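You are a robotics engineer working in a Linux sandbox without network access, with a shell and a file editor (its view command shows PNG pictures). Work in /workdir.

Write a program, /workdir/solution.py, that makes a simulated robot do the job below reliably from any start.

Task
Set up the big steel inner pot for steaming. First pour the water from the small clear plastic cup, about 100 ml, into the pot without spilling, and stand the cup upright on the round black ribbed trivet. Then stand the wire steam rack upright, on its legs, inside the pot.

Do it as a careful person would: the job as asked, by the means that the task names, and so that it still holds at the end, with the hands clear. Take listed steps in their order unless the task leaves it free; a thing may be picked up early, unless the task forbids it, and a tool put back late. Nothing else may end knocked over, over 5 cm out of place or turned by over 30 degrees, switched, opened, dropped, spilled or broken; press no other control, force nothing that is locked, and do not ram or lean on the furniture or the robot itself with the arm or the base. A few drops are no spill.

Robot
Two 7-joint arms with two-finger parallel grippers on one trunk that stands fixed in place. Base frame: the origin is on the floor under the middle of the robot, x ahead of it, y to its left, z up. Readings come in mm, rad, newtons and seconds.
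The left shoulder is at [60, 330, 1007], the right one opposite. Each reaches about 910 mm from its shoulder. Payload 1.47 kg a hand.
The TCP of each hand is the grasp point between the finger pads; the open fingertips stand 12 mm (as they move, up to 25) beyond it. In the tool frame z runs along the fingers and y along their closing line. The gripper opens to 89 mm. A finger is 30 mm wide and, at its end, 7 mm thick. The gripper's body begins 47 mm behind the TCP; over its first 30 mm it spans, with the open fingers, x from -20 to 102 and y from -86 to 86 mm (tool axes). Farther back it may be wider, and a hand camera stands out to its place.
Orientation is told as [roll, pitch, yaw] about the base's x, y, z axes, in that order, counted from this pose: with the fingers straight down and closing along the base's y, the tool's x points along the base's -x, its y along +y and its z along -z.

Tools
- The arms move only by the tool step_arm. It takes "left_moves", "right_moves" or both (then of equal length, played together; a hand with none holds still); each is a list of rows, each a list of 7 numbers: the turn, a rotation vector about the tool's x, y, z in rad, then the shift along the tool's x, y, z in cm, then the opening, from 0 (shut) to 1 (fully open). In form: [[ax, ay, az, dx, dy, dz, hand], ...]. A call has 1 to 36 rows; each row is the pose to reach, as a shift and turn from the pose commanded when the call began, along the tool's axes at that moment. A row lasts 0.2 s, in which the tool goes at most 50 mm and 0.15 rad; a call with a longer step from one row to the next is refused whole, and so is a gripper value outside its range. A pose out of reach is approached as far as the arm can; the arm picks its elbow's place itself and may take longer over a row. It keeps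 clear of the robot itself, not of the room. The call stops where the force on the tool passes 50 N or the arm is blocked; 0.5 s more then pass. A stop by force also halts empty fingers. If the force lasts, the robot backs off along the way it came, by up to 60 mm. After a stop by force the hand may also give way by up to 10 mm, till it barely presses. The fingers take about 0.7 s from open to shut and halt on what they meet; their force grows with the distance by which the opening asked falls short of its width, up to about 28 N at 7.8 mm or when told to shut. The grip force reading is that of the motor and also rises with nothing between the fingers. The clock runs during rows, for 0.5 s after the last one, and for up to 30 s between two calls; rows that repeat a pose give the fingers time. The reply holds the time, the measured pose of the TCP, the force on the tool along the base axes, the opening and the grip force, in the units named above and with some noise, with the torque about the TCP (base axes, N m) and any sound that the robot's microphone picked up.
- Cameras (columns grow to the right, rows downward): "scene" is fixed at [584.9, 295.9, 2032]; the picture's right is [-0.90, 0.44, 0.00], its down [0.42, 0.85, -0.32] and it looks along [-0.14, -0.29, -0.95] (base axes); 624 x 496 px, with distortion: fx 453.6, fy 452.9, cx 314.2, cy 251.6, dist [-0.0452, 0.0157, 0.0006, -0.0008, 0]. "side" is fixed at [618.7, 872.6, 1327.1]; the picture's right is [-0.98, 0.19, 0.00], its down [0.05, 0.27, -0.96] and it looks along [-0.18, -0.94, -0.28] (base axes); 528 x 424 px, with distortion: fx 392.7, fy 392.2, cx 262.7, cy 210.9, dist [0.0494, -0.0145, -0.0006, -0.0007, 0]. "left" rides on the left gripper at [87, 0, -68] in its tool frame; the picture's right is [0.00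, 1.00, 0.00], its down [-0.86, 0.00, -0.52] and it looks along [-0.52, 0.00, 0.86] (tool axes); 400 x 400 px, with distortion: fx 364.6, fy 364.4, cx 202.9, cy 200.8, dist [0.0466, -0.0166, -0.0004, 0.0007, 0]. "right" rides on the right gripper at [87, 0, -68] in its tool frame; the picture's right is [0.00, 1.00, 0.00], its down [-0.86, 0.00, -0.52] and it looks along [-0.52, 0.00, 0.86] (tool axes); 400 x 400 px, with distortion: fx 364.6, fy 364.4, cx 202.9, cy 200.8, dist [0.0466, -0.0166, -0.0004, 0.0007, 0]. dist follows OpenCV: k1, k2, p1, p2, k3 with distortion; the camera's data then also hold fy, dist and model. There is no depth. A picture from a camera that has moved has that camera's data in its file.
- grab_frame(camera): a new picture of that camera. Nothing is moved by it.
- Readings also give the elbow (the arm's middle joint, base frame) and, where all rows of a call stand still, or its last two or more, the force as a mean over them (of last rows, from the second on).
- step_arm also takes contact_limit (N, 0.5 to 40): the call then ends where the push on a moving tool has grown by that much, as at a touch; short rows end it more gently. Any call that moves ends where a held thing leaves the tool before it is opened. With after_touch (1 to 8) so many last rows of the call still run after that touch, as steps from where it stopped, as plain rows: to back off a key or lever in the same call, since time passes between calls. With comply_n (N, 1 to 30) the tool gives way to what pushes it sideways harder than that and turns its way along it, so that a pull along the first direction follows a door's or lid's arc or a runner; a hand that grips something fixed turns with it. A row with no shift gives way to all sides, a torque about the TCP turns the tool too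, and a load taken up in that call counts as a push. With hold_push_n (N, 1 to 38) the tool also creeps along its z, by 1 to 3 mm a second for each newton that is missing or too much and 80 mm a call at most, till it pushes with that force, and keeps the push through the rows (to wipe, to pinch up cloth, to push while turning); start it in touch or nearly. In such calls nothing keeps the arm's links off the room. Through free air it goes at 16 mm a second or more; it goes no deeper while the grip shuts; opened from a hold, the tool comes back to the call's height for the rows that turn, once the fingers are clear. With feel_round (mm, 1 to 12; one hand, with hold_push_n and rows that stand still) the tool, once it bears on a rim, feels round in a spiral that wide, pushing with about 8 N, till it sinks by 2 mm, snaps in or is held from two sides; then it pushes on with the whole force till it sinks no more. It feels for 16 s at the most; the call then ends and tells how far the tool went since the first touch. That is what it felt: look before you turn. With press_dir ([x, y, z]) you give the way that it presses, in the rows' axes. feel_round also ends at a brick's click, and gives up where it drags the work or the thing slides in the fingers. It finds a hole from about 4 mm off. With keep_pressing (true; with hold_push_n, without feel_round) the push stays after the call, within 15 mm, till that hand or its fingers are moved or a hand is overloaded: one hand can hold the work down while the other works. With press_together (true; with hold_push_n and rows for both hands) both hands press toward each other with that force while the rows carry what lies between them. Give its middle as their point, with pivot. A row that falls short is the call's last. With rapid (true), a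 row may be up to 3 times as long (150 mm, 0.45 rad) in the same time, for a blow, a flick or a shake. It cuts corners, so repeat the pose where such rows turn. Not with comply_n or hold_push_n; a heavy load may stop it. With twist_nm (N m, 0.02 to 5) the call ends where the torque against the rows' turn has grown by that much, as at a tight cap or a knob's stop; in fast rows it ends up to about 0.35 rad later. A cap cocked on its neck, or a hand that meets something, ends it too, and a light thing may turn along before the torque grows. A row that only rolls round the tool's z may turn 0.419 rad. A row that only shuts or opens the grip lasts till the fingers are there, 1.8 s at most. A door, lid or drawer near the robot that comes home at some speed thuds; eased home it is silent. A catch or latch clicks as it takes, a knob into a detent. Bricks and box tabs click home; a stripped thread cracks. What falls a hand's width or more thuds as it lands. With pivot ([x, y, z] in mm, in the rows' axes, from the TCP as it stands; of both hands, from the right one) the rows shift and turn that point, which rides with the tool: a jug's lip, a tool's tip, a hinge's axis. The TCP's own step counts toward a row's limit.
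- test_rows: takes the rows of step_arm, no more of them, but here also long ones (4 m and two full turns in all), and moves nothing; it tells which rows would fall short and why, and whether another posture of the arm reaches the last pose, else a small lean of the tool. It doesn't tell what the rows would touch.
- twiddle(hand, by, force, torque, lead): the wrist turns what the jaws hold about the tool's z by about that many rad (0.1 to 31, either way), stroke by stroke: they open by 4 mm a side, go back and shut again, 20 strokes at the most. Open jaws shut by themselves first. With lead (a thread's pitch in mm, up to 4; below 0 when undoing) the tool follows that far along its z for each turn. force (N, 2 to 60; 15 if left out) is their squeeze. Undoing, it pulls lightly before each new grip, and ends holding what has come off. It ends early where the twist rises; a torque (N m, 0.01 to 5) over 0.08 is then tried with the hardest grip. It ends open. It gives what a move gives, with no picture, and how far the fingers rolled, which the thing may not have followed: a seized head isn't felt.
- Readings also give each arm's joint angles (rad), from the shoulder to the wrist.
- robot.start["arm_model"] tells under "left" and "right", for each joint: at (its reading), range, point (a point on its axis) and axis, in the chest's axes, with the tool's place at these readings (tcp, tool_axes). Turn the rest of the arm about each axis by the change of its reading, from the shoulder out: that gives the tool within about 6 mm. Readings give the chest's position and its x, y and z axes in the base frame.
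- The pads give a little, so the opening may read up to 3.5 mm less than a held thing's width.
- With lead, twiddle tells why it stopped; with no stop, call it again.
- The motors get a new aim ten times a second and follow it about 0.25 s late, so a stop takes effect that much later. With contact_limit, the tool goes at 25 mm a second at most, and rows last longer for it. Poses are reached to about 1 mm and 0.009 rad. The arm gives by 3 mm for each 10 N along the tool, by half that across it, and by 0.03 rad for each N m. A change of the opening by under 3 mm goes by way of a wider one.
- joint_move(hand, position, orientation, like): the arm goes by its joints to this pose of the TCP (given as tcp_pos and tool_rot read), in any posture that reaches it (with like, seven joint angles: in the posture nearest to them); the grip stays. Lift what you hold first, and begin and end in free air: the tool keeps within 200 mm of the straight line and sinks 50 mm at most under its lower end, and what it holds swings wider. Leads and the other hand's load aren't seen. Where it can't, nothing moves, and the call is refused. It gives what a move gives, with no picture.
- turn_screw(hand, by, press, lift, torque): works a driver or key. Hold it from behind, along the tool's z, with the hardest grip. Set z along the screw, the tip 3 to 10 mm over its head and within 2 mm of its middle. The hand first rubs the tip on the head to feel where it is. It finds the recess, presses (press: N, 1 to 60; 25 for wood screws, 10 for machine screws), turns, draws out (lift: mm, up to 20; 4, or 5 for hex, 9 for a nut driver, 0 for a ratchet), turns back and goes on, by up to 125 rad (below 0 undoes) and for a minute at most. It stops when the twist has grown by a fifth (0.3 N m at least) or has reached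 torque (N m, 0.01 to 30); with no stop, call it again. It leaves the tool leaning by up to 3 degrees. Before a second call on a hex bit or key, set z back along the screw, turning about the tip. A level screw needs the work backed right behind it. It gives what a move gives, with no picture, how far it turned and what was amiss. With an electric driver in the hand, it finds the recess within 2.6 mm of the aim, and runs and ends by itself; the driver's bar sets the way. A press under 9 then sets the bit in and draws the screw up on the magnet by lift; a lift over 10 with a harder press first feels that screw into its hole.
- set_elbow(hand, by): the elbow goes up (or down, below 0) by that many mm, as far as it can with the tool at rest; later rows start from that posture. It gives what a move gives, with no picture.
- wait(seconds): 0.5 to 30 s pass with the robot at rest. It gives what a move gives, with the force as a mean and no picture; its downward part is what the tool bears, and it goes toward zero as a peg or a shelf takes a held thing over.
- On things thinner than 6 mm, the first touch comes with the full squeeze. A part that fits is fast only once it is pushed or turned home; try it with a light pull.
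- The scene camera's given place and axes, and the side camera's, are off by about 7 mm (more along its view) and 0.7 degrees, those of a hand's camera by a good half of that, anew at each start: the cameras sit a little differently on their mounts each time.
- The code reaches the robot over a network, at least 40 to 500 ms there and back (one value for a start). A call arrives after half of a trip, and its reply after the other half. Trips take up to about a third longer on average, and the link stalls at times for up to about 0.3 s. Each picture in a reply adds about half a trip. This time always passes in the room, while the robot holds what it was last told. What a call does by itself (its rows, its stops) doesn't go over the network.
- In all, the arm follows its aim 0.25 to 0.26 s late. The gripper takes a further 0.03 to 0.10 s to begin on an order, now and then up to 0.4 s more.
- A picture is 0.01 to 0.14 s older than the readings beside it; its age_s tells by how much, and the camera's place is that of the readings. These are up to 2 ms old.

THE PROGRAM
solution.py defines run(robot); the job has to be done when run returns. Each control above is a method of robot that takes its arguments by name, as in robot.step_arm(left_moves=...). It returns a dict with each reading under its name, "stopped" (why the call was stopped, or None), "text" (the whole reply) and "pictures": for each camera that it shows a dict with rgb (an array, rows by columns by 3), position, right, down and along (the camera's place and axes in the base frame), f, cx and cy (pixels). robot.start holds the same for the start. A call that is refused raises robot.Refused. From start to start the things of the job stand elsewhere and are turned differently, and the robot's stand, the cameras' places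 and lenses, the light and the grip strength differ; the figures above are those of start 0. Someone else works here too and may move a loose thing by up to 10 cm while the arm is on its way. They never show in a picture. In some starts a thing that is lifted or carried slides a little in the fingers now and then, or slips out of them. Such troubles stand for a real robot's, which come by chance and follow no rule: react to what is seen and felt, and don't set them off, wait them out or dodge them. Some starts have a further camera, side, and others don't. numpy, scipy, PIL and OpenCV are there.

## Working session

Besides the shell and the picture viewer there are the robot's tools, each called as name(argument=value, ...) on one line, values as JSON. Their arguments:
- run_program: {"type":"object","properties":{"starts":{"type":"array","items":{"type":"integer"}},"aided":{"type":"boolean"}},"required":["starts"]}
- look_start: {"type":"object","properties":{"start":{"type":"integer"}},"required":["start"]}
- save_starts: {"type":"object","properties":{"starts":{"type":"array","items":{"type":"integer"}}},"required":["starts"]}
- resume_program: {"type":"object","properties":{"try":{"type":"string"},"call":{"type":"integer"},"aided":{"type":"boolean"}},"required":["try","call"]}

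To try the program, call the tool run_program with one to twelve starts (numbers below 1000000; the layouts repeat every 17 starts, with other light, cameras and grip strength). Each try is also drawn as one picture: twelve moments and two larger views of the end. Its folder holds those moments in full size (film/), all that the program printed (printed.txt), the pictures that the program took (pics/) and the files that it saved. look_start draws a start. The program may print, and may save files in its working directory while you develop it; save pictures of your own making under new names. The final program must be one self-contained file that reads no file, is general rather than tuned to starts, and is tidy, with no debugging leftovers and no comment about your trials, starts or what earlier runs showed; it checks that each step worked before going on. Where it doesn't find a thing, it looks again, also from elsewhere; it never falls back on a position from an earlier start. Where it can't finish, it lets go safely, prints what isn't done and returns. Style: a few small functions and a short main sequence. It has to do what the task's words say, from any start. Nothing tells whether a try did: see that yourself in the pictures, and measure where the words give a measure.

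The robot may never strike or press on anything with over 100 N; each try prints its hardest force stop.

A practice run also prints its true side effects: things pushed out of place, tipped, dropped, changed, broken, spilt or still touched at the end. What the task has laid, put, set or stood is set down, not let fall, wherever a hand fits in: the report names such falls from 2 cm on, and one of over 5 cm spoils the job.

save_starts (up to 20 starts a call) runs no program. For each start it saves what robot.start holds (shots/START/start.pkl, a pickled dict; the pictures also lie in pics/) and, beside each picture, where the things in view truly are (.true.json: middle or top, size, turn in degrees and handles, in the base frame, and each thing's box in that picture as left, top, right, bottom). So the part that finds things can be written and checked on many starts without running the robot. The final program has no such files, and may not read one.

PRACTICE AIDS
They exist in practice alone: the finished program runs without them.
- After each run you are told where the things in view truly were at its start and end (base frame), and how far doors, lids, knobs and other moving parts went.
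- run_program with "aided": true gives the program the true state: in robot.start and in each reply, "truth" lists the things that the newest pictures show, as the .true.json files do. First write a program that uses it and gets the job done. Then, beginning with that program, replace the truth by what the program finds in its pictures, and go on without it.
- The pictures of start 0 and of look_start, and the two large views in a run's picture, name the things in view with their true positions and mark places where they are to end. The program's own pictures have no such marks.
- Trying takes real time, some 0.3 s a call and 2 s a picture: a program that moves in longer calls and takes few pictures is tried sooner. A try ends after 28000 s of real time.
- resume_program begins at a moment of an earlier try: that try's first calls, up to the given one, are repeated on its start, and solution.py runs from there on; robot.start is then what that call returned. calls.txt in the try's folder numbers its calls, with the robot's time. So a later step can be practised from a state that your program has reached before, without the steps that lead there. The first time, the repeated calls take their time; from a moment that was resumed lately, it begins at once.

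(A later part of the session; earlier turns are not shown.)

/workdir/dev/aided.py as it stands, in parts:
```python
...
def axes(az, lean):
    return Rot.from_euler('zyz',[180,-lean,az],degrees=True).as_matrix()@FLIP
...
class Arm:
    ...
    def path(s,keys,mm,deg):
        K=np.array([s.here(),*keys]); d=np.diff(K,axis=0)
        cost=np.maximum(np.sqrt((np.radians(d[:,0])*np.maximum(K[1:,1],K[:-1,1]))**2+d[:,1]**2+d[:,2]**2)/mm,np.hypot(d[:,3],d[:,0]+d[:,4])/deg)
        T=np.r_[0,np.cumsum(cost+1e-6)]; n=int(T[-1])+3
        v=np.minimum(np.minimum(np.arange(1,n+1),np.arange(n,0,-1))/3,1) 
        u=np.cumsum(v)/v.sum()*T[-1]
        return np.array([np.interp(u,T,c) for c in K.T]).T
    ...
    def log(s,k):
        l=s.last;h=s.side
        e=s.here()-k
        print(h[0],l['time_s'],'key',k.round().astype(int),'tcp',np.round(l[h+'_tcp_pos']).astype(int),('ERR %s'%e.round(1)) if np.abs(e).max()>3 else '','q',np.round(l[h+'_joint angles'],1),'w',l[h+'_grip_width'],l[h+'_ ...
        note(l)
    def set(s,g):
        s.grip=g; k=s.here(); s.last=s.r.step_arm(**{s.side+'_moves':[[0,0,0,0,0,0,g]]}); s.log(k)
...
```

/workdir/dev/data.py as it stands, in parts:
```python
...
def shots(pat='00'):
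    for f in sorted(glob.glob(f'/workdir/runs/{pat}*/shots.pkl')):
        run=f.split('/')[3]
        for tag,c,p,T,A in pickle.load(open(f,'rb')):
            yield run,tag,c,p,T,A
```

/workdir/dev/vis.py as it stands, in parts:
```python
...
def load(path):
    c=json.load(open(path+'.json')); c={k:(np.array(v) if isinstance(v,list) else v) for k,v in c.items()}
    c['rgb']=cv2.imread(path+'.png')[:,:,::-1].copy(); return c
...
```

View /tmp/a.png

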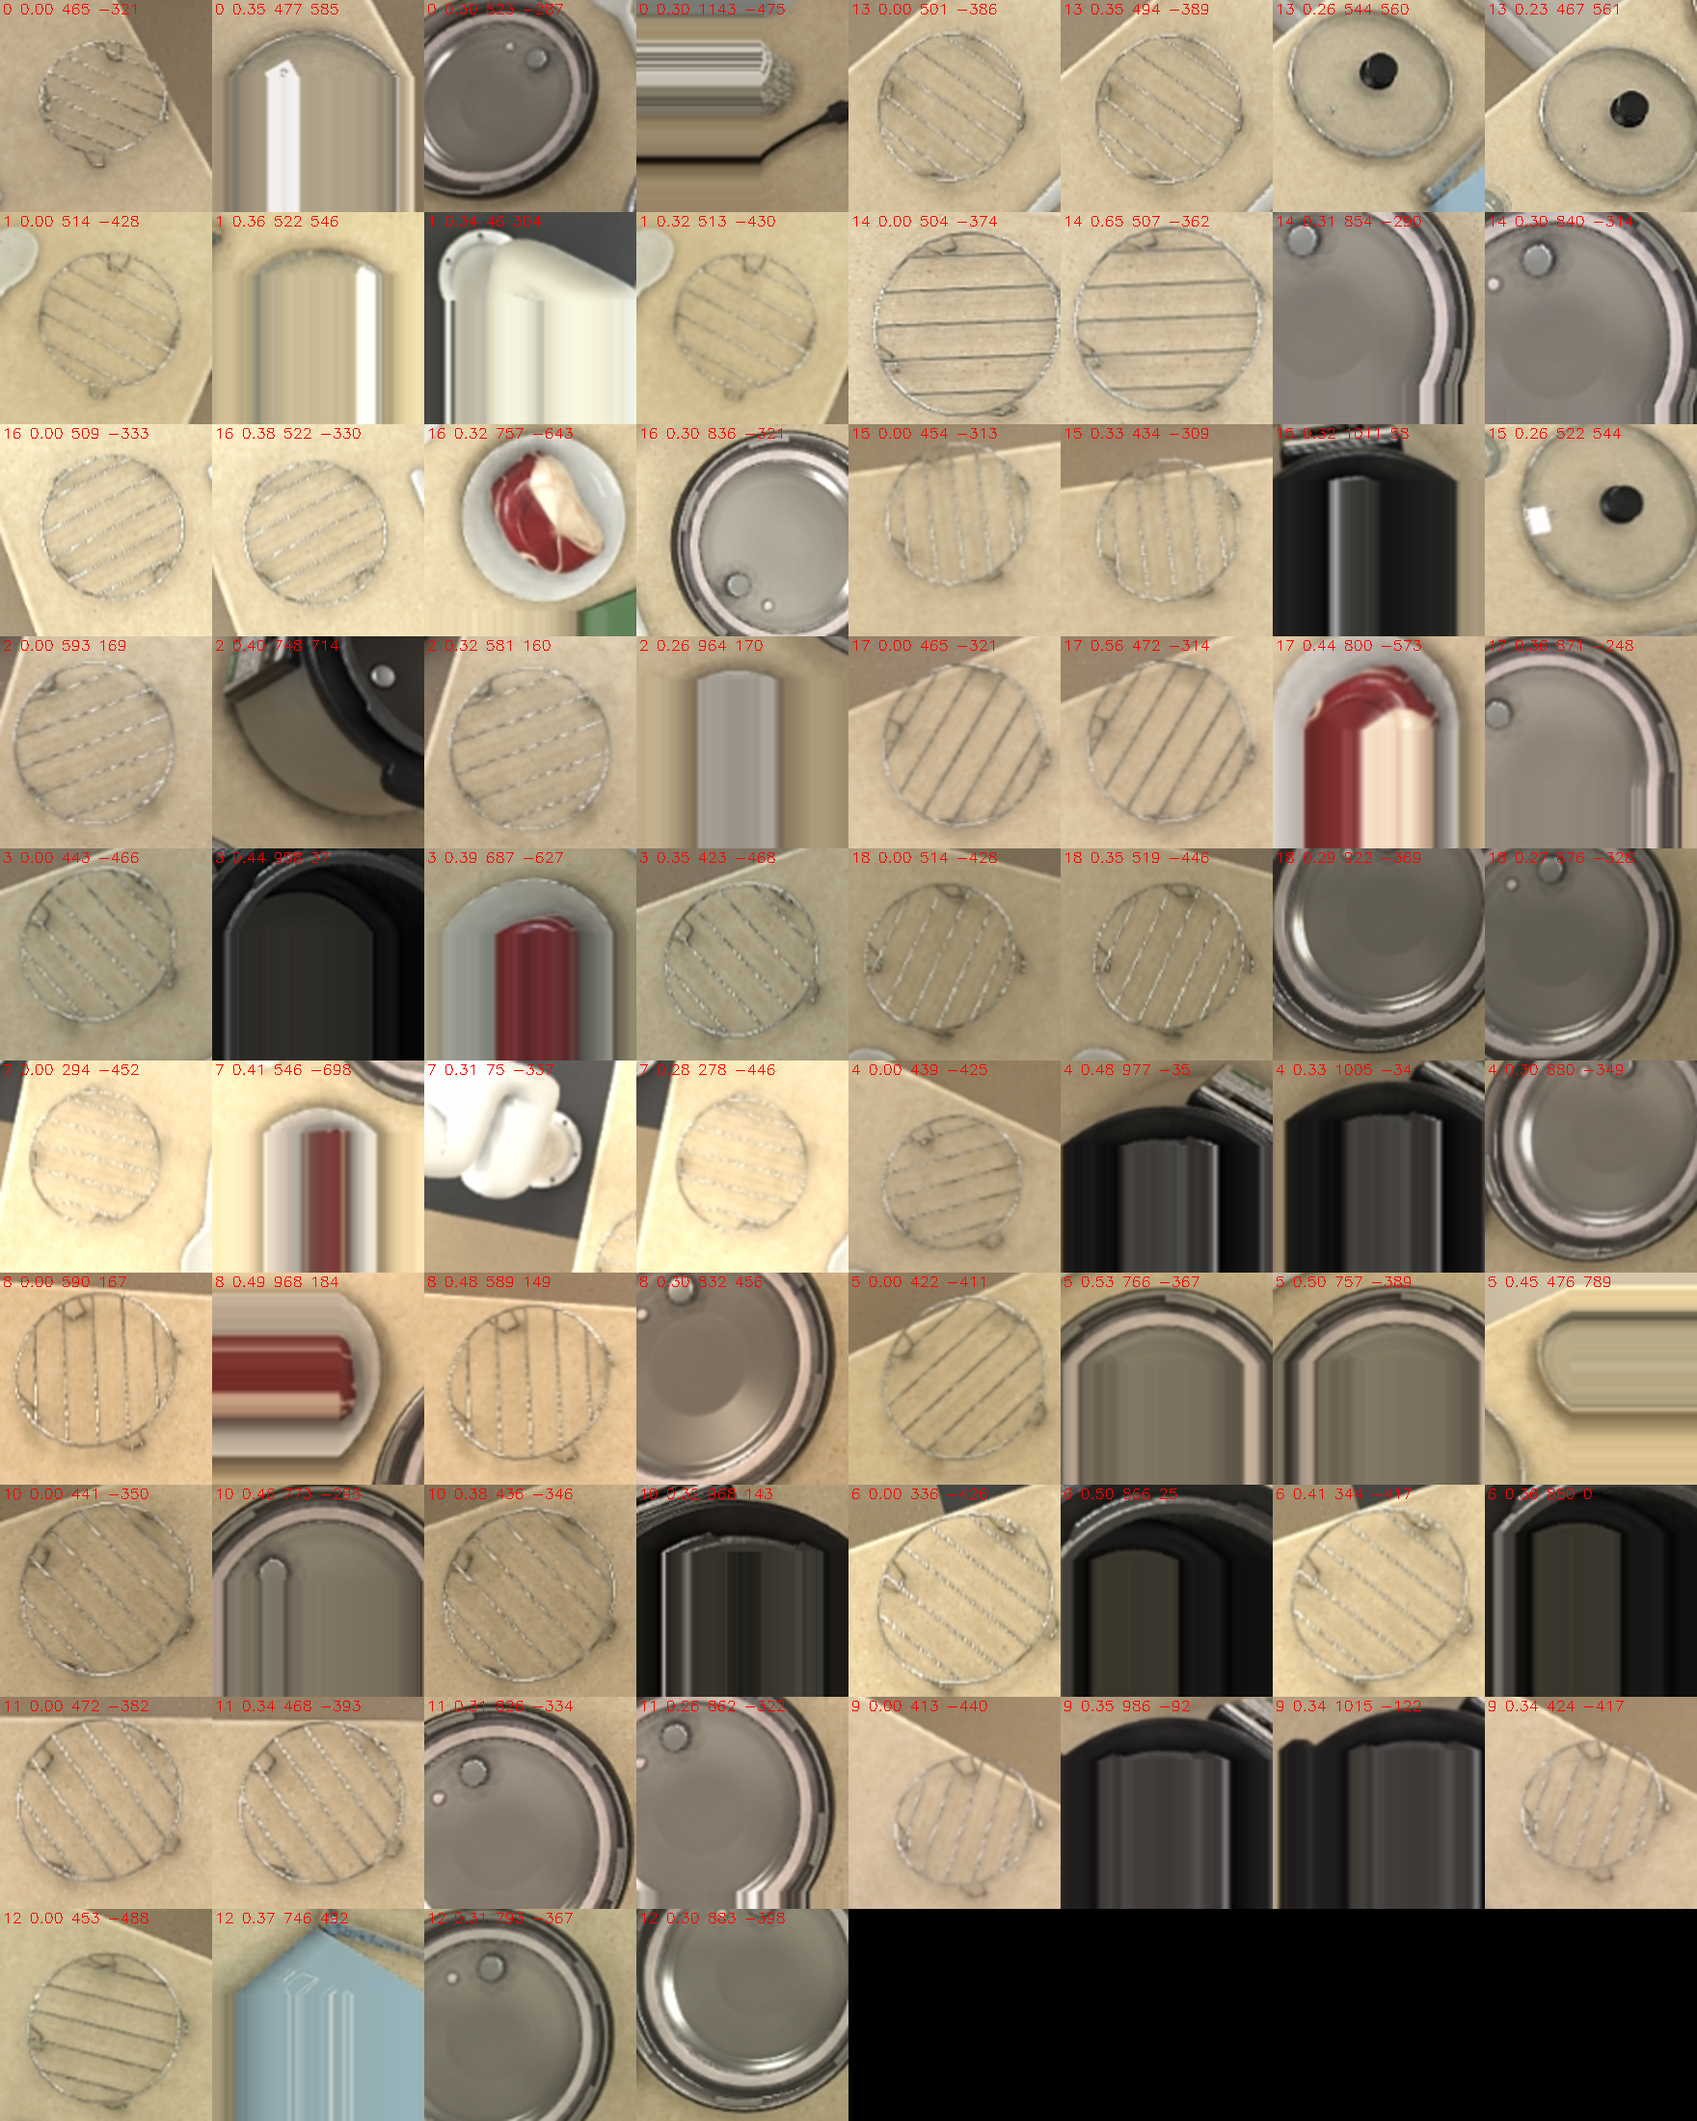

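```bash
cd /workdir; cat > dev/lay.py <<'E'
import json,numpy as np,glob
def layout(n):
    T={}
    for k in (n,n+17,n+34):
      for f in glob.glob(f'/workdir/shots/{k}/pics/*.true.json'):
        for t in json.load(open(f))['things']:
            if 'centre' in t: T.setdefault(t['name'],t)
    return T
if __name__=='__main__':
  for n in range(17):
    T=layout(n); s='%2d'%n
    for k in('rice cup','inner pot','trivet','steam rack'):
        c=np.array(T[k]['centre'][:2]); d=c-[60,330]; e=c-[60,-330]
        s+=' | %s L%4d %4d R%4d'%(k[-4:],np.hypot(*d),np.degrees(np.arctan2(d[1],d[0])),np.hypot(*e))
    g=lambda a,b:np.linalg.norm(np.subtract(T[a]['centre'][:2],T[b]['centre'][:2]))
    print(s,'| c-p %d r-p %d t-p %d c-r %d c-t %d'%(g('rice cup','inner pot'),g('steam rack','inner pot'),g('trivet','inner pot'),g('rice cup','steam rack'),g('rice cup','trivet')),sorted(set(T)-{'rice cup','inner pot','trivet','steam rack'}))
E
python3 dev/lay.py; cat runs/004_start2/printed.txt | head -60 | cut -c1-170
```

```text
 0 |  cup L 407  -18 R 655 |  pot L 666  -27 R 686 | ivet L 611   -3 R 869 | rack L 766  -58 R 405 | c-p 272 r-p 387 t-p 270 c-r 521 c-t 241 []
 1 |  cup L 417  -10 R 714 |  pot L 733  -25 R 741 | ivet L 616   -8 R 834 | rack L 883  -59 R 464 | c-p 348 r-p 482 t-p 236 c-r 683 c-t 199 []
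 2 |  cup L 309    7 R 764 |  pot L 457   23 R 938 | ivet L 454   57 R1072 | rack L 556  -16 R 730 | c-p 179 r-p 357 t-p 270 c-r 302 c-t 349 []
 3 |  cup L 349   11 R 807 |  pot L 648  -33 R 617 | ivet L 541  -12 R 755 | rack L 883  -64 R 406 | c-p 475 r-p 463 t-p 240 c-r 868 c-t 267 []
 4 |  cup L 398   -2 R 754 |  pot L 648  -33 R 617 | ivet L 593  -10 R 800 | rack L 844  -63 R 390 | c-p 369 r-p 426 t-p 251 c-r 736 c-t 207 []
 5 |  cup L 438    2 R 810 |  pot L 664  -36 R 596 | ivet L 577  -14 R 764 | rack L 824  -63 R 370 | c-p 427 r-p 386 t-p 256 c-r 766 c-t 202 []
 6 |  cup L 448  -55 R 385 |  pot L 617  -38 R 558 | ivet L 564  -14 R 752 | rack L 804  -69 R 292 | c-p 231 r-p 427 t-p 248 c-r 386 c-t 370 []
 7 |  cup L 220  -36 R 556 |  pot L 603  -49 R 438 | ivet L 450  -27 R 606 | rack L 816  -73 R 263 | c-p 391 r-p 357 t-p 255 c-r 652 c-t 235 ['meat key', 'minus key', 'plus key', 'rice key', 'sear key', 'slow key', 'steam key', 'warm key']
 8 |  cup L 335   90 R 995 |  pot L 457   23 R 938 | ivet L 493   53 R1096 | rack L 554  -17 R 726 | c-p 452 r-p 358 t-p 251 c-r 730 c-t 304 ['glass lid']
 9 |  cup L 365   -3 R 734 |  pot L 678  -37 R 595 | ivet L 582  -16 R 743 | rack L 847  -65 R 369 | c-p 424 r-p 405 t-p 242 c-r 747 c-t 241 []
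10 |  cup L 367  -23 R 612 |  pot L 622  -29 R 643 | ivet L 594   -6 R 835 | rack L 779  -60 R 381 | c-p 260 r-p 402 t-p 246 c-r 533 c-t 266 []
11 |  cup L 396    1 R 775 |  pot L 691  -31 R 661 | ivet L 661   -8 R 866 | rack L 822  -59 R 415 | c-p 415 r-p 394 t-p 274 c-r 719 c-t 277 []
12 |  cup L 450  -40 R 498 |  pot L 678  -37 R 595 | ivet L 629  -15 R 779 | rack L 907  -64 R 423 | c-p 230 r-p 433 t-p 248 c-r 525 c-t 293 []
13 |  cup L 424    0 R 778 |  pot L 691  -31 R 661 | ivet L 616   -8 R 834 | rack L 840  -58 R 444 | c-p 390 r-p 385 t-p 270 c-r 709 c-t 203 []
14 |  cup L 469  -35 R 545 |  pot L 691  -31 R 661 | ivet L 620  -10 R 820 | rack L 832  -57 R 446 | c-p 225 r-p 373 t-p 248 c-r 437 c-t 277 []
15 |  cup L 370   14 R 834 |  pot L 697  -30 R 669 | ivet L 596   -9 R 809 | rack L 754  -58 R 394 | c-p 512 r-p 349 t-p 256 c-r 737 c-t 302 []
16 |  cup L 358   -9 R 695 |  pot L 691  -31 R 661 | ivet L 687   -8 R 878 | rack L 800  -55 R 449 | c-p 381 r-p 334 t-p 271 c-r 609 c-t 329 []
l 8.9 key [  75  280 1300    0    0] tcp [ 133  601 1300]  q [-0.4 -0.4 -0.5  1.3 -0.2  2.2  0.3] w 89.0 0.1
r 17.9 key [ -75  280 1300    0    0] tcp [ 134 -601 1299]  q [-0.4 -0.4 -0.5  1.3 -0.3  2.2  0.3] w 89.0 0.1
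  # parked
l 21.2 key [   7  280 1200   25    0] tcp [ 337  366 1202]  q [ 0.  -0.9 -0.1  2.2 -0.1  1.4  0.1] w 89.0 0.0
  # cup1
l 23.1 key [   7  310 1050   20    0] tcp [ 368  370 1049]  q [-0.  -0.9 -0.1  2.6 -0.1  1.1  0.1] w 89.0 0.1
  # cup2
l 24.6 key [   7  310 1010    8    0] tcp [ 367  370 1011]  q [ 0.  -0.7 -0.1  2.6 -0.1  1.2  0.1] w 89.0 0.1
  # cup3
STOP stopped in row 3 (left hand): the force on the tool changed by as much as was asked; the c
l 28.3 key [  7 310 948   8   0] tcp [366 369 984] ERR [-0.1 -1.4 36.1  0.   0. ] q [-0.  -0.7 -0.1  2.6 -0.1  1.1  0.1] w 89.0 0.1
  # cup4
   mean [-1.0, -1.41, -0.5] [0.11, -0.02, -0.09]
l 32.5 key [  7 309 984   8   0] tcp [366 370 986]  q [ 0.  -0.7 -0.1  2.6 -0.1  1.1  0.1] w 7.6 27.7
      > rice cup [373.0, 339.0, 940.0] 30.0 1
  # cup5
l 34.0 key [  7 310 973   8   0] tcp [368 370 985] ERR [ 0.1  0.8 11.6  0.2 -0.5] q [ 0.  -0.7 -0.1  2.6 -0.1  1.1  0.1] w 7.6 28.0
      > rice cup [374.0, 339.0, 940.0] 30.0 0
   mean [-7.44, -0.19, 21.14] [-0.1, 0.23, -0.21]
  # cup6
l 39.5 key [   7  310 1160    8    0] tcp [ 368  369 1147] ERR [ -0.2   1.4 -13.1  -0.6   1.1] q [ 0.  -0.6 -0.1  2.1 -0.1  1.5  0.1] w 6.8 27.7
      > rice cup [375.0, 340.0, 1099.0] 32.0 5
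  # cup7
l 42.6 key [  23  419 1160    8    0] tcp [ 444  496 1160]  q [-0.1 -0.3 -0.2  1.8 -0.1  1.5  0.1] w 6.8 28.2
      > rice cup [458.0, 470.0, 1112.0] 46.0 5
  # pour0
l 44.6 key [  23  494 1140   23    0] tcp [ 514  525 1140]  q [-0.1 -0.3 -0.3  2.  -0.1  1.   0.1] w 6.8 27.5
      > rice cup [540.0, 504.0, 1094.0] 47.0 15
l 45.8 key [  23  494 1140   23    0] tcp [ 514  525 1141]  q [-0.1 -0.3 -0.3  1.9 -0.1  1.   0.1] w 6.8 28.0
      > rice cup [540.0, 504.0, 1096.0] 47.0 15
  # pour1
  # pour1
l 53.2 key [  23  480 1130   68    0] tcp [ 502  519 1130]  q [-0.5 -0.5 -0.   2.7 -0.3 -0.2  0.3] w 6.8 27.6
      > rice cup [552.0, 508.0, 1109.0] 65.0 59
  # pour2
l 58.5 key [  23  464 1190  108    0] tcp [ 486  514 1190]  q [-0.8 -0.1  0.3  2.7 -0.  -1.4  0. ] w 6.8 27.3
      > rice cup [541.0, 505.0, 1201.0] 139.0 99
   mean [-0.13, 0.07, 0.0] [0.02, -0.02, 0.01]
  # pour3
l 65.1 key [  23  419 1160    8    0] tcp [ 446  494 1160]  q [-0.1 -0.3 -0.3  1.8 -0.1  1.5  0.1] w 6.8 27.5
      > rice cup [460.0, 469.0, 1112.0] 46.0 6
   mean [0.07, -0.13, -0.18] [0.0, 0.0, 0.01]
  # pour4
l 70.4 key [  58  455 1160    8    0] tcp [ 303  714 1159]  q [-0.3 -0.2 -0.6  1.7 -0.1  1.5  0.1] w 6.8 27.5
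      > rice cup [329.0, 701.0, 1111.0] 81.0 6
  # triv0
l 72.4 key [  58  455 1000    8    0] tcp [ 302  715 1006] ERR [ 0.3 -0.1  6.   0.5 -0.1] q [-0.3 -0.2 -0.7  2.2 -0.2  1.   0.1] w 7.3 27.8
      > rice cup [329.0, 701.0, 959.0] 81.0 4
  # triv1
      > rice cup [330.0, 701.0, 959.0] 81.0 3
STOP stopped in row 3 (left hand): the force on the tool changed by as much as was asked; the c
l 75.3 key [ 58 455 945   8   0] tcp [ 302  714 1005] ERR [ 0.2 -0.4 59.9  0.4  0.2] q [-0.3 -0.2 -0.6  2.2 -0.2  1.   0.1] w 7.3 28.0
l 76.7 key [  58  455 1005    8    0] tcp [ 303  714 1005]  q [-0.3 -0.2 -0.6  2.2 -0.2  1.   0.1] w 88.9 0.1
      > rice cup [328.0, 701.0, 958.0] 81.0 0
l 77.9 key [  58  455 1020    8    0] tcp [ 304  714 1020]  q [-0.3 -0.2 -0.6  2.1 -0.2  1.1  0.1] w 88.9 0.1
  # triv2
l 80.2 key [  58  355 1200   40    0] tcp [ 252  630 1200]  q [-0.5 -0.9 -0.3  2.4 -0.5  1.1  0.4] w 88.9 0.0
  # triv3
l 82.8 key [  75  280 1300    0    0] tcp [ 133  600 1300]  q [-0.5 -0.4 -0.4  1.3 -0.2  2.2  0.2] w 88.9 0.1
  # parked2
```

```bash
cd /workdir; for r in runs/00[345]*; do echo $r $(grep -A0 ' mean ' $r/printed.txt | sed -E 's/.*mean \[[^,]*,[^,]*, ([^]]*)\].*/\1/' | tr '\n' ' '); done
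cat > dev/see.py <<'E'
from dataclasses import dataclass, replace

import cv2
import numpy as np
from scipy.ndimage import maximum_filter
from scipy.spatial.transform import Rotation
from scipy.stats import qmc

COUNTER = 910.0
TRIALS = np.vstack([np.zeros(4), qmc.Halton(4, scramble=False).random(400) * 2 - 1])


def circle(radius, height, count=48):
    turn = np.linspace(0, 2 * np.pi, count, endpoint=False)[:, None] + [-0.01, 0.01]
    return np.stack([radius * np.cos(turn), radius * np.sin(turn), height + 0 * turn], -1)


def line(start, end, count):
    along = np.linspace(0.05, 0.95, count)[:, None, None] + [[-0.01], [0.01]]
    return np.add(start, along * np.subtract(end, start))


@dataclass(frozen=True, eq=False)
class Thing:
    name: str
    height: float
    parts: tuple
    patch: np.ndarray
    border: np.ndarray
    tone: tuple
    sure: float
    wired: bool = False


WIRES = np.vstack([line([-x, y, 0], [x, y, 0], 14) for x, y in [(56, -64), (79, -32), (85, 0), (79, 32), (56, 64)]])
FINGER = np.vstack([line([15, 51.5, -2], [15, 51.5, 10], 4), line([15, 51.5, 10], [15, 46.5, 10], 5),
                    line([13, 44.5, 9.5], [-15, 44.5, 9.5], 10), line([-15, 44.5, 10], [-15, 44.5, -15], 10)])
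POT = Thing("inner pot", 165, (circle(80, -159), np.vstack([circle(107, 0, 24), circle(120, -2, 24)])),
            circle(50, -159), circle(97, 0), ((0.5, 1.6), (-0.1, 0.3)), 0.35)
TRIVET = Thing("trivet", 18, (circle(89.5, -3),), circle(85, 0), circle(104, -12), ((-1.4, -0.6), (0.0, 0.35)), 0.45)
CUP = Thing("rice cup", 60, (circle(35.5, 0), circle(32.8, -22, 32)),
            circle(27, -25), circle(52, -30), ((-0.45, 0.0), (0.03, 0.22)), 0.5)
RACK = Thing("steam rack", 48, (circle(85.5, 0, 64), WIRES),
             circle(50, -28), circle(110, -28), ((-0.1, 0.0), (-0.03, 0.03)), 0.3, wired=True)
FINE=0.9

class View:
    def __init__(self, picture, near, mount=np.zeros(3)):
        self.lens = picture
        self.axes = np.float32([picture["right"], picture["down"], picture["along"]])
        self.eye = picture["position"] + mount @ self.axes
        native = np.linalg.norm(near - self.eye) / picture["f"]
        self.grain = max(native, FINE)
        self.zoom = float(native / self.grain)
        self.rgb = cv2.resize(np.float32(picture["rgb"]), None, fx=self.zoom, fy=self.zoom, interpolation=cv2.INTER_AREA)
        image = cv2.GaussianBlur(np.log(self.rgb + 30), (0, 0), 0.7)
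        slope = cv2.Sobel(image, -1, 1, 0) + 1j * cv2.Sobel(image, -1, 0, 1)
        power = (abs(slope) ** 2).sum(2)
        edges = (slope ** 2).sum(2) / (power + 4 * np.quantile(power, 0.4) + 1e-6)
        self.edges = np.float32(np.dstack([edges.real, edges.imag, np.ones_like(power)]))

    def pixels(self, points):
        lens = self.lens
        ray = np.float32(points - self.eye) @ self.axes.T
        x, y = (np.clip(ray[..., i] / np.maximum(ray[..., 2], 1e-3), -1.5, 1.5) for i in (0, 1))
        r2 = x * x + y * y
        bend = 1 + float(lens["dist"][0]) * r2 + float(lens["dist"][1]) * r2 * r2
        return [np.float32((float(lens[f]) * offset * bend + float(lens[c]) + 0.5) * self.zoom - 0.5)
                for f, c, offset in (("f", "cx", x), ("fy", "cy", y))]

    def match(self, outline, poses, blur=1.0):
        turns = Rotation.from_euler("z", poses[:, 3:], degrees=True).as_matrix()
        u, v = self.pixels((outline.reshape(-1, 3) @ turns.transpose(0, 2, 1)) + poses[:, None, :3])
        du, dv = u[:, 1::2] - u[:, ::2], v[:, 1::2] - v[:, ::2]
        edges = cv2.GaussianBlur(self.edges, (0, 0), blur)
        found = cv2.remap(edges, u[:, ::2] + du / 2, v[:, ::2] + dv / 2, cv2.INTER_LINEAR)
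        along = (found[..., 0] * (dv * dv - du * du) - found[..., 1] * 2 * du * dv) / (du * du + dv * dv + 1e-9)
        return along.sum(1) / np.maximum(found[..., 2].sum(1), 0.5 * len(outline))

    def fit(self, outline, pose, spread):
        for i, blur in enumerate(np.geomspace(2.5, 1, 6)):
            poses = pose + TRIALS * spread * 0.55 ** i
            scores = self.match(outline, poses, blur)
            pose = poses[scores.argmax()]
        return scores.max(), pose

    def odd_colour(self, thing, top):
        patch, border = (np.log(5 + np.median(cv2.remap(self.rgb, *self.pixels(ring + top), cv2.INTER_LINEAR), (0, 1)))
                         for ring in (thing.patch, thing.border))
        ratio = patch - border
        tone = np.array([ratio.mean(), ratio[2] - ratio[0]])
        return abs(tone - np.clip(tone, *np.transpose(thing.tone))) @ [2, 4] + (patch.max() < 2)

    def search(self, thing, near, span, wide=False):
        step = min(2.5 * self.grain, 4.5)
        ticks = np.arange(-span, span, step)
        grid = np.stack(np.meshgrid(ticks, ticks, [0], [0]), -1)[:, :, 0, 0] + [*near, 0]
        rings = thing.parts[0] if thing.wired else np.vstack(thing.parts)
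        scores = np.array([self.match(rings, row, max(1, 0.6 * step / self.grain)) for row in grid])
        peaks = (scores == maximum_filter(scores, 9)) & (scores > 0.05)
        poses, scores = grid[peaks], scores[peaks]
        odd = np.array([self.odd_colour(thing, pose[:3]) if wide else 0 for pose in poses])
        out = []
        for i in np.argsort(odd - scores)[:20 if wide else 6]:
            score, pose = self.fit(np.vstack(thing.parts), poses[i], [step, step, 0, 90 * thing.wired])
            if wide:
                score = min(self.match(part, pose[None])[0] for part in thing.parts) - self.odd_colour(thing, pose[:3])
            out.append((score, pose))
        return sorted(out, key=lambda x: -x[0])
E
cat > dev/wide_t.py <<'E'
import sys,time,json; sys.path.insert(0,'dev')
from see import *; from data import *
def cases():
    for run,tag,c,p,T,A in shots('00'):
        if tag=='parked': yield run,p,T
for run,p,T in cases():
    v=View(p,np.array([500,0,950])); line='%12s'%run
    t0=time.time()
    for th in (POT,TRIVET,CUP,RACK):
        true=np.array(T[th.name]['centre'][:2])
        out=v.search(th,np.array([450,0,COUNTER+th.height]),800,True)
        line+=' | '+' '.join(('*' if np.linalg.norm(q[:2]-true)<40 else ' ')+'%5.2f'%s for s,q in out[:2])
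    print(line,'%.1f'%(time.time()-t0))
E
python3 dev/wide_t.py
```

```text
runs/003_start0 -0.08 -- -1.14 -- -0.06 -- -0.08 -- 3.71 -- -1.06
runs/004_start1 0.02 -- -1.23 -- -0.09 -- -0.31 -- 0.01 -- -0.86
runs/004_start16 -0.03 -- -1.04 -- -0.11 -- -0.17 -- 0.05 -- -0.9
runs/004_start2 -0.5 -- 21.14 -- 0.0 -- -0.18 -- 0.04 -- -0.82
runs/004_start3 0.09 -- -1.18 -- -0.03 -- -0.14 -- -0.01 -- -0.85
runs/004_start7 0.12 -- -1.34 -- -0.15 -- -0.15 -- 0.17 -- -0.84
runs/004_start8 0.11 -- -1.11 -- -0.05 -- -0.12 -- 0.23 -- -1.01
runs/005_start10 0.01 -- -1.2 -- -0.25 -- -0.08 -- -0.06 -- -0.92
runs/005_start11 -0.04 -- -1.12 -- -0.19 -- 0.01 -- -0.08 -- -0.78
runs/005_start12 0.17 -- -1.17 -- 0.11 -- -0.19 -- 0.05 -- -0.88
runs/005_start13 -0.01 -- -0.9 -- 0.03 -- -0.26 -- 0.08 -- -1.05
runs/005_start14 0.03 -- -1.32 -- -0.07 -- -0.07 -- 0.0 -- -0.9
runs/005_start15 -0.07 -- -1.19 -- -0.18 -- 0.05 -- -0.08 -- -0.8
runs/005_start17 -0.11 -- -1.13 -- -0.34 -- -0.2 -- -0.09 -- -0.69
runs/005_start18 -0.06 -- -1.11 -- -0.08 -- -0.09 -- 0.0 -- -0.71
runs/005_start4 -0.08 -- -1.02 -- -0.27 -- -0.05 -- -0.12 -- -0.94
runs/005_start5 -0.08 -- -1.03 -- -0.14 -- -0.22 -- -0.04 -- -0.87
runs/005_start6 0.03 -- -1.26 -- 0.06 -- -0.18 -- 0.04 -- -0.93
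runs/005_start9 -0.12 -- -1.23 -- -0.27 -- -0.17 -- 0.01 -- -0.97
  003_start0 | * 0.76   0.25 | * 0.96   0.33 | * 0.77   0.37 | * 0.26   0.22 6.3
  004_start1 | * 0.77   0.12 | * 0.95   0.14 | * 0.83   0.27 | * 0.32   0.26 6.6
 004_start16 | * 0.68   0.12 | * 0.95   0.32 | * 0.67   0.36 | * 0.39   0.30 6.9
  004_start2 | * 0.75   0.09 | * 0.85   0.38 | * 0.61   0.37 |   0.40 * 0.22 6.3
  004_start3 | * 0.56   0.10 | * 0.90   0.36 | * 0.59   0.32 | * 0.26   0.20 6.3
  004_start7 | * 0.75   0.09 | * 0.96   0.25 | * 0.65   0.42 |   0.26   0.24 6.2
  004_start8 | * 0.67   0.13 | * 0.96   0.23 | * 0.63   0.35 | * 0.44   0.22 6.5
 005_start10 | * 0.67   0.11 | * 0.93   0.36 | * 0.64   0.37 | * 0.35   0.17 7.0
 005_start11 | * 0.69   0.09 | * 0.93   0.32 | * 0.68   0.50 | * 0.32   0.19 6.6
 005_start12 | * 0.68   0.10 | * 0.93   0.33 | * 0.56   0.47 | * 0.35   0.23 6.3
 005_start13 | * 0.66   0.08 | * 0.89   0.44 | * 0.53   0.37 | * 0.32   0.21 5.7
 005_start14 | * 0.60   0.14 | * 0.94   0.41 | * 0.72   0.31 | * 0.48   0.23 6.5
 005_start15 | * 0.76   0.11 | * 0.96   0.38 | * 0.62   0.43 | * 0.29   0.20 6.0
 005_start17 | * 0.75   0.10 | * 0.95   0.31 | * 0.76   0.32 | * 0.40   0.28 5.8
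 005_start18 | * 0.76   0.18 | * 0.96   0.32 | * 0.74   0.32 | * 0.31   0.21 5.8
  005_start4 | * 0.80   0.04 | * 0.96   0.36 | * 0.80   0.43 | * 0.42   0.23 5.7
  005_start5 | * 0.43   0.03 | * 0.94   0.43 | * 0.57   0.35 | * 0.42   0.21 5.6
  005_start6 | * 0.57   0.08 | * 0.95   0.29 | * 0.62   0.54 | * 0.34   0.20 6.1
  005_start9 | * 0.78   0.04 | * 0.97   0.35 | * 0.78   0.45 | * 0.29   0.24 6.0
```

```bash
cd /workdir; cat > dev/wide_v.py <<'E'
import sys,time,json; sys.path.insert(0,'dev')
from see import *; from data import *
rows=[]
for run,tag,c,p,T,A in shots('00'):
    if tag!='parked': continue
    v=View(p,np.array([500,0,950])); th=RACK
    true=np.array([*T[th.name]['centre'][:2],958])
    out=v.search(th,np.array([450,0,COUNTER+th.height]),800,True)
    ims=[]
    for s,q in out[:4]:
        u,w=v.pixels(q[:3])
        m=cv2.resize(cv2.getRectSubPix(p['rgb'],(110,110),(float(u),float(w))),None,fx=1.5,fy=1.5,interpolation=cv2.INTER_CUBIC)[:,:,::-1].copy()
        cv2.putText(m,'%s %.2f %d %d'%(run[9:],s,q[0],q[1]),(2,14),0,.45,(0,0,255),1)
        cv2.putText(m,'%.2f %.2f'%tuple(v.match(pt,q[None])[0] for pt in th.parts),(2,158),0,.45,(0,0,255),1); ims.append(m)
    rows.append(np.hstack(ims))
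rows+= [rows[0]*0]*2
cv2.imwrite('/tmp/a.png',np.hstack([np.vstack(rows[i:i+7]) for i in(0,7,14)]))
E
python3 dev/wide_v.py
```

```text
(no output)
```

View /tmp/a.png

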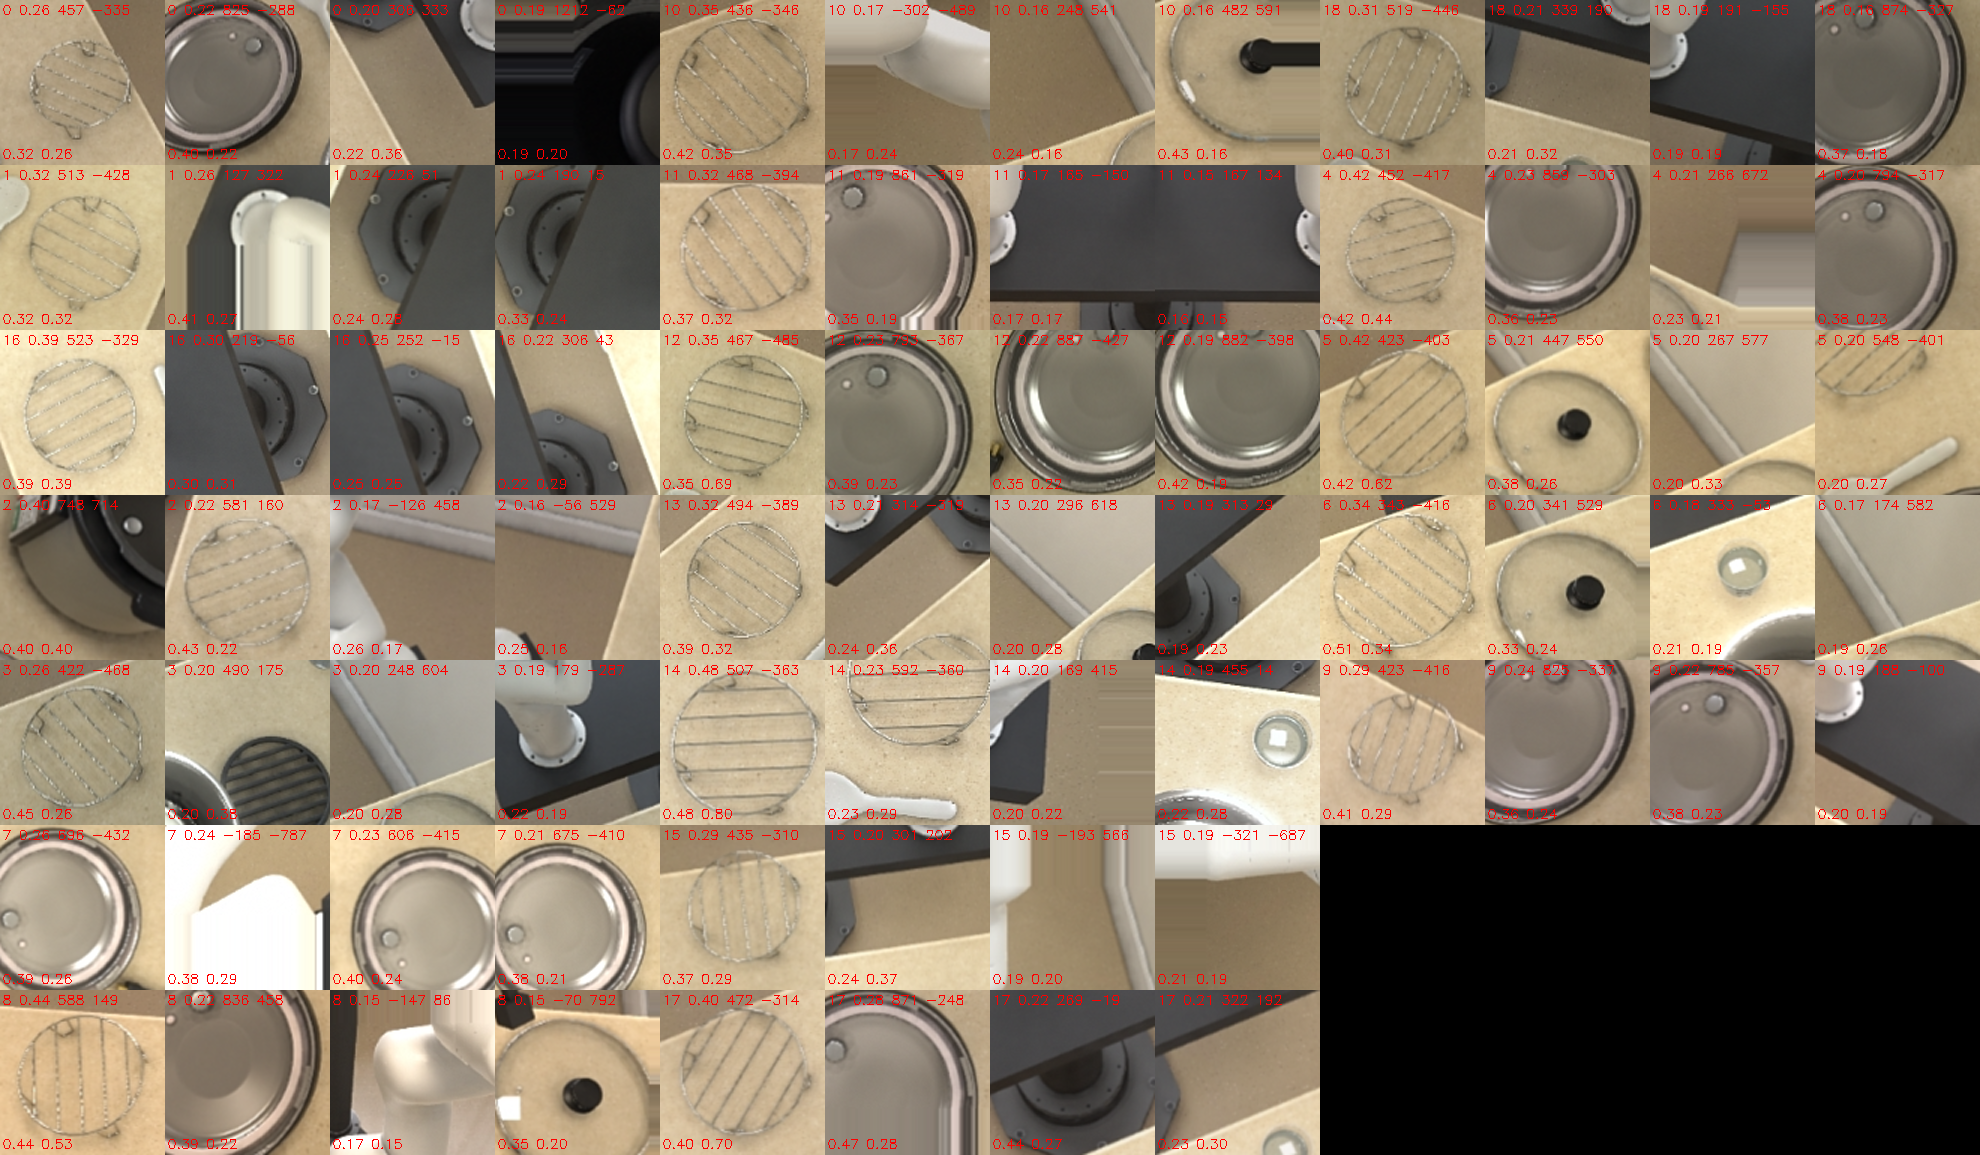

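```bash
cd /workdir; python3 - <<'E'
s=open('dev/see.py').read()
s=s.replace('''    def match(self, outline, poses, blur=1.0):''','''    def match(self, outline, poses, blur=1.0, whole=False):''')
s=s.replace('''        return along.sum(1) / np.maximum''','''        if whole:
            return np.sort([part.mean(1) for part in np.array_split(along, NS, 1)], 0)[:NK].mean(0)
        return along.sum(1) / np.maximum''')
s=s.replace("max(1, 0.6 * step / self.grain))","max(1, 0.6 * step / self.grain), wide)")
s=s.replace("score = min(self.match(part, pose[None])[0] for part in thing.parts) -","score = self.match(np.vstack(thing.parts), pose[None], whole=True)[0] -")
s=s.replace("FINE=0.9","FINE=0.9;NS=8;NK=4").replace("(scores > 0.05)","(scores > 0.02)")
open('dev/see.py','w').write(s)
E
python3 dev/wide_t.py
```

```text
  003_start0 | * 0.75   0.17 | * 0.96   0.16 | * 0.76   0.21 | * 0.23   0.14 6.0
  004_start1 | * 0.77   0.04 | * 0.94  -0.47 | * 0.82   0.14 |   0.27 * 0.27 6.3
 004_start16 | * 0.68   0.04 | * 0.94   0.18 | * 0.63   0.27 | * 0.30   0.12 6.0
  004_start2 | * 0.66  -0.03 | * 0.74   0.03 | * 0.64   0.17 | * 0.22   0.17 6.3
  004_start3 | * 0.50   0.13 | * 0.83   0.18 | * 0.49   0.19 | * 0.25   0.09 6.7
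  004_start7 | * 0.75   0.00 | * 0.95   0.06 | * 0.60   0.32 | * 0.17   0.12 6.3
  004_start8 | * 0.50  -0.33 | * 0.95   0.06 | * 0.59   0.19 | * 0.44   0.08 6.9
 005_start10 | * 0.55   0.07 | * 0.90   0.22 | * 0.59   0.18 | * 0.31   0.05 6.9
 005_start11 | * 0.59  -0.07 | * 0.90   0.14 | * 0.60   0.21 | * 0.28   0.13 6.7
 005_start12 | * 0.57  -0.34 | * 0.91   0.18 | * 0.50   0.16 | * 0.37   0.10 6.3
 005_start13 | * 0.50 * 0.28 | * 0.86   0.30 | * 0.48   0.21 | * 0.30   0.06 5.7
 005_start14 | * 0.44   0.04 | * 0.92   0.27 | * 0.69   0.17 | * 0.50   0.12 6.5
 005_start15 | * 0.63   0.27 | * 0.96   0.11 | * 0.56   0.36 | * 0.27   0.16 6.2
 005_start17 | * 0.63  -0.11 | * 0.94   0.08 | * 0.73   0.27 | * 0.41   0.09 5.8
 005_start18 | * 0.76   0.04 | * 0.94   0.11 | * 0.67   0.25 | * 0.30   0.09 5.7
  005_start4 | * 0.74  -0.23 | * 0.96   0.11 | * 0.78   0.29 | * 0.36   0.14 5.7
  005_start5 | * 0.43  -0.14 | * 0.92   0.28 | * 0.47   0.20 | * 0.43   0.11 5.5
  005_start6 | * 0.53  -0.31 | * 0.93  -0.03 | * 0.57   0.18 | * 0.34   0.10 5.7
  005_start9 | * 0.78   0.02 | * 0.96   0.19 | * 0.75   0.35 | * 0.29   0.07 5.6
```

```bash
cd /workdir; cat > dev/hand_t.py <<'E'
import sys,time; sys.path.insert(0,'dev')
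import see
from see import *; from data import *
see.FINE=float(sys.argv[1])
EMPTY=replace(CUP,parts=CUP.parts[:1],height=78); IN=replace(RACK,height=52)
tags={'cup1':CUP,'cup2':CUP,'cup3':CUP,'pour0':POT,'pour1':POT,'triv0':TRIVET,'triv2':EMPTY,'triv3':EMPTY,'rack1':RACK,'rack2':RACK,'rack3':RACK,'pot0':POT,'pot1':POT,'pot3':IN,'pot4':IN}
res={t:[] for t in tags}; rng=np.random.default_rng(0); M={}
for run,tag,c,p,T,A in shots('00'):
    if c not in A or tag not in tags: continue
    (pos,R),w=A[c]
    if (run,c) not in M:
        f=see.FINE; see.FINE=0.5; v=View(p,pos); s,q=v.fit(np.vstack([FINGER,FINGER*[1,-1,1]])@R.T,np.r_[pos,0],[12,12,12,0]); M[run,c]=v.axes@(pos-q[:3]); see.FINE=f
    if run=='004_start2' and tag[:3] in('pou','tri'): continue
    if run in('003_start0','005_start11') and tag[:3]=='pot': continue
    th=tags[tag]; t=T[th.name]; true=np.array([*t['centre'][:2],COUNTER+th.height]); t0=time.time()
    near=true+[*rng.uniform(-20,20,2),0]
    out=View(p,near,M[run,c]).search(th,near,130)
    d=[np.linalg.norm(q[:2]-true[:2]) for s,q in out]
    good=[(s,q) for (s,q),e in zip(out,d) if e<12]; bad=[s for (s,q),e in zip(out,d) if e>=12]
    yv=R[:,1]; xv=np.cross(yv,[0,0,-1.])
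    if not good or (bad and bad[0]>good[0][0]): print('  wrong',run,tag,[round(g[0],2) for g in good[:1]],out[0][0].round(2),(out[0][1][:2]-true[:2]).round())
    if good:
        s,q=good[0]; e=q[:3]-true
        res[tag].append((s,bad[0] if bad else 0,e@xv,e@yv,(q[3]-t['yaw']+90)%180-90 if th.wired else 0,time.time()-t0))
np.set_printoptions(precision=1,suppress=True,linewidth=170)
for t,r in res.items():
    r=np.array(r); print(t,len(r),'score min %.2f med %.2f false max %.2f'%(r[:,0].min(),np.median(r[:,0]),r[:,1].max()),'mean',r[:,2:5].mean(0),'sd',r[:,2:5].std(0),'max',abs(r[:,2:5]).max(0),'%.1fs'%r[:,5].mean())
E
export OMP_NUM_THREADS=1; python3 dev/hand_t.py 0.9 > /tmp/h1 & python3 dev/hand_t.py 1.4 > /tmp/h2; wait; cat /tmp/h1; echo; cat /tmp/h2
```

```text
cup1 19 score min 0.82 med 0.85 false max 0.49 mean [-0.2 -0.4  0. ] sd [1.1 1.3 0. ] max [2.9 2.6 0. ] 0.2s
cup2 19 score min 0.83 med 0.86 false max 0.47 mean [-0.5 -0.1  0. ] sd [0.4 0.5 0. ] max [1.4 0.8 0. ] 0.2s
cup3 19 score min 0.76 med 0.80 false max 0.44 mean [-0.6  0.1  0. ] sd [0.3 0.4 0. ] max [1.5 0.7 0. ] 0.1s
pour0 18 score min 0.47 med 0.69 false max 0.46 mean [-0.6 -0.3  0. ] sd [2.5 1.4 0. ] max [5.9 2.9 0. ] 0.2s
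pour1 18 score min 0.46 med 0.54 false max 0.48 mean [ 0.9 -0.2  0. ] sd [0.8 1.1 0. ] max [3.7 3.5 0. ] 0.2s
triv0 18 score min 0.75 med 0.83 false max 0.38 mean [-0.3 -0.5  0. ] sd [1.2 1.2 0. ] max [2.7 2.6 0. ] 0.2s
triv2 18 score min 0.63 med 0.75 false max 0.37 mean [1.2 0.1 0. ] sd [0.6 0.6 0. ] max [2.2 1.1 0. ] 0.1s
triv3 18 score min 0.85 med 0.87 false max 0.38 mean [-0.1 -0.5  0. ] sd [0.9 1.  0. ] max [1.7 2.4 0. ] 0.2s
rack1 19 score min 0.37 med 0.51 false max 0.32 mean [ 0.3 -0.  -1.4] sd [1.7 0.9 1.3] max [3.9 1.9 2.9] 0.3s
rack2 19 score min 0.47 med 0.53 false max 0.33 mean [ 0.4  0.2 -0.5] sd [2.3 0.6 0.9] max [6.5 1.2 2.2] 0.2s
rack3 20 score min 0.41 med 0.46 false max 0.44 mean [ 2.3 -0.  -0. ] sd [2.1 0.8 0.7] max [4.9 3.  1.5] 0.2s
pot0 17 score min 0.56 med 0.59 false max 0.30 mean [ 0.3 -0.5  0. ] sd [1.4 1.2 0. ] max [2.5 2.6 0. ] 0.2s
pot1 17 score min 0.53 med 0.58 false max 0.34 mean [ 1.1 -0.   0. ] sd [1.4 1.  0. ] max [4.5 2.4 0. ] 0.2s
pot3 17 score min 0.57 med 0.64 false max 0.53 mean [ 1.5 -0.6 -0.4] sd [2.8 1.1 0.9] max [5.8 2.1 2.2] 0.3s
pot4 17 score min 0.63 med 0.66 false max 0.58 mean [-0.2 -0.3 -0.1] sd [1.6 1.1 0.9] max [2.9 2.4 1.9] 0.2s

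  wrong 004_start1 rack3 [np.float32(0.37)] 0.39 [ -5. -32.]
  wrong 005_start4 rack3 [np.float32(0.34)] 0.37 [16. 30.]
cup1 19 score min 0.81 med 0.83 false max 0.53 mean [-0.7 -0.7  0. ] sd [1.2 1.6 0. ] max [3.  2.6 0. ] 0.1s
cup2 19 score min 0.75 med 0.80 false max 0.52 mean [-0.4 -0.2  0. ] sd [0.4 0.5 0. ] max [1.2 1.1 0. ] 0.1s
cup3 19 score min 0.67 med 0.72 false max 0.44 mean [-0.7  0.1  0. ] sd [0.3 0.4 0. ] max [1.6 0.8 0. ] 0.1s
pour0 18 score min 0.48 med 0.68 false max 0.35 mean [-0.2 -0.4  0. ] sd [2.7 1.3 0. ] max [5.1 2.8 0. ] 0.1s
pour1 18 score min 0.43 med 0.53 false max 0.48 mean [ 1.5 -0.2  0. ] sd [1.3 1.1 0. ] max [5.7 3.2 0. ] 0.1s
triv0 18 score min 0.75 med 0.83 false max 0.39 mean [ 0.5 -0.5  0. ] sd [1.3 1.3 0. ] max [2.7 2.7 0. ] 0.1s
triv2 18 score min 0.54 med 0.66 false max 0.37 mean [ 1.7 -0.   0. ] sd [0.5 0.5 0. ] max [2.8 1.1 0. ] 0.1s
triv3 18 score min 0.76 med 0.79 false max 0.43 mean [ 0.1 -0.7  0. ] sd [1.  0.9 0. ] max [2.2 2.6 0. ] 0.1s
rack1 19 score min 0.37 med 0.46 false max 0.33 mean [ 0.5 -0.4 -0.7] sd [1.7 1.1 1.4] max [5.1 3.1 2.9] 0.2s
rack2 19 score min 0.42 med 0.46 false max 0.35 mean [ 0.9  0.3 -0.6] sd [1.5 0.6 0.8] max [4.  1.2 1.9] 0.2s
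rack3 20 score min 0.32 med 0.37 false max 0.40 mean [ 2.2  0.2 -0. ] sd [2.2 1.  0.8] max [5.  3.2 1.8] 0.2s
pot0 17 score min 0.56 med 0.59 false max 0.27 mean [-0.1 -1.1  0. ] sd [1.3 1.2 0. ] max [2.4 3.1 0. ] 0.1s
pot1 17 score min 0.51 med 0.54 false max 0.34 mean [ 1.3 -0.2  0. ] sd [1.3 1.2 0. ] max [4.6 3.1 0. ] 0.1s
pot3 17 score min 0.55 med 0.61 false max 0.52 mean [ 1.3 -1.  -0.1] sd [3.4 0.9 0.8] max [9.8 2.2 1.4] 0.2s
pot4 17 score min 0.47 med 0.65 false max 0.41 mean [-0.3 -0.2  0.2] sd [1.6 2.2 1.5] max [3.3 7.6 5.2] 0.2s
```

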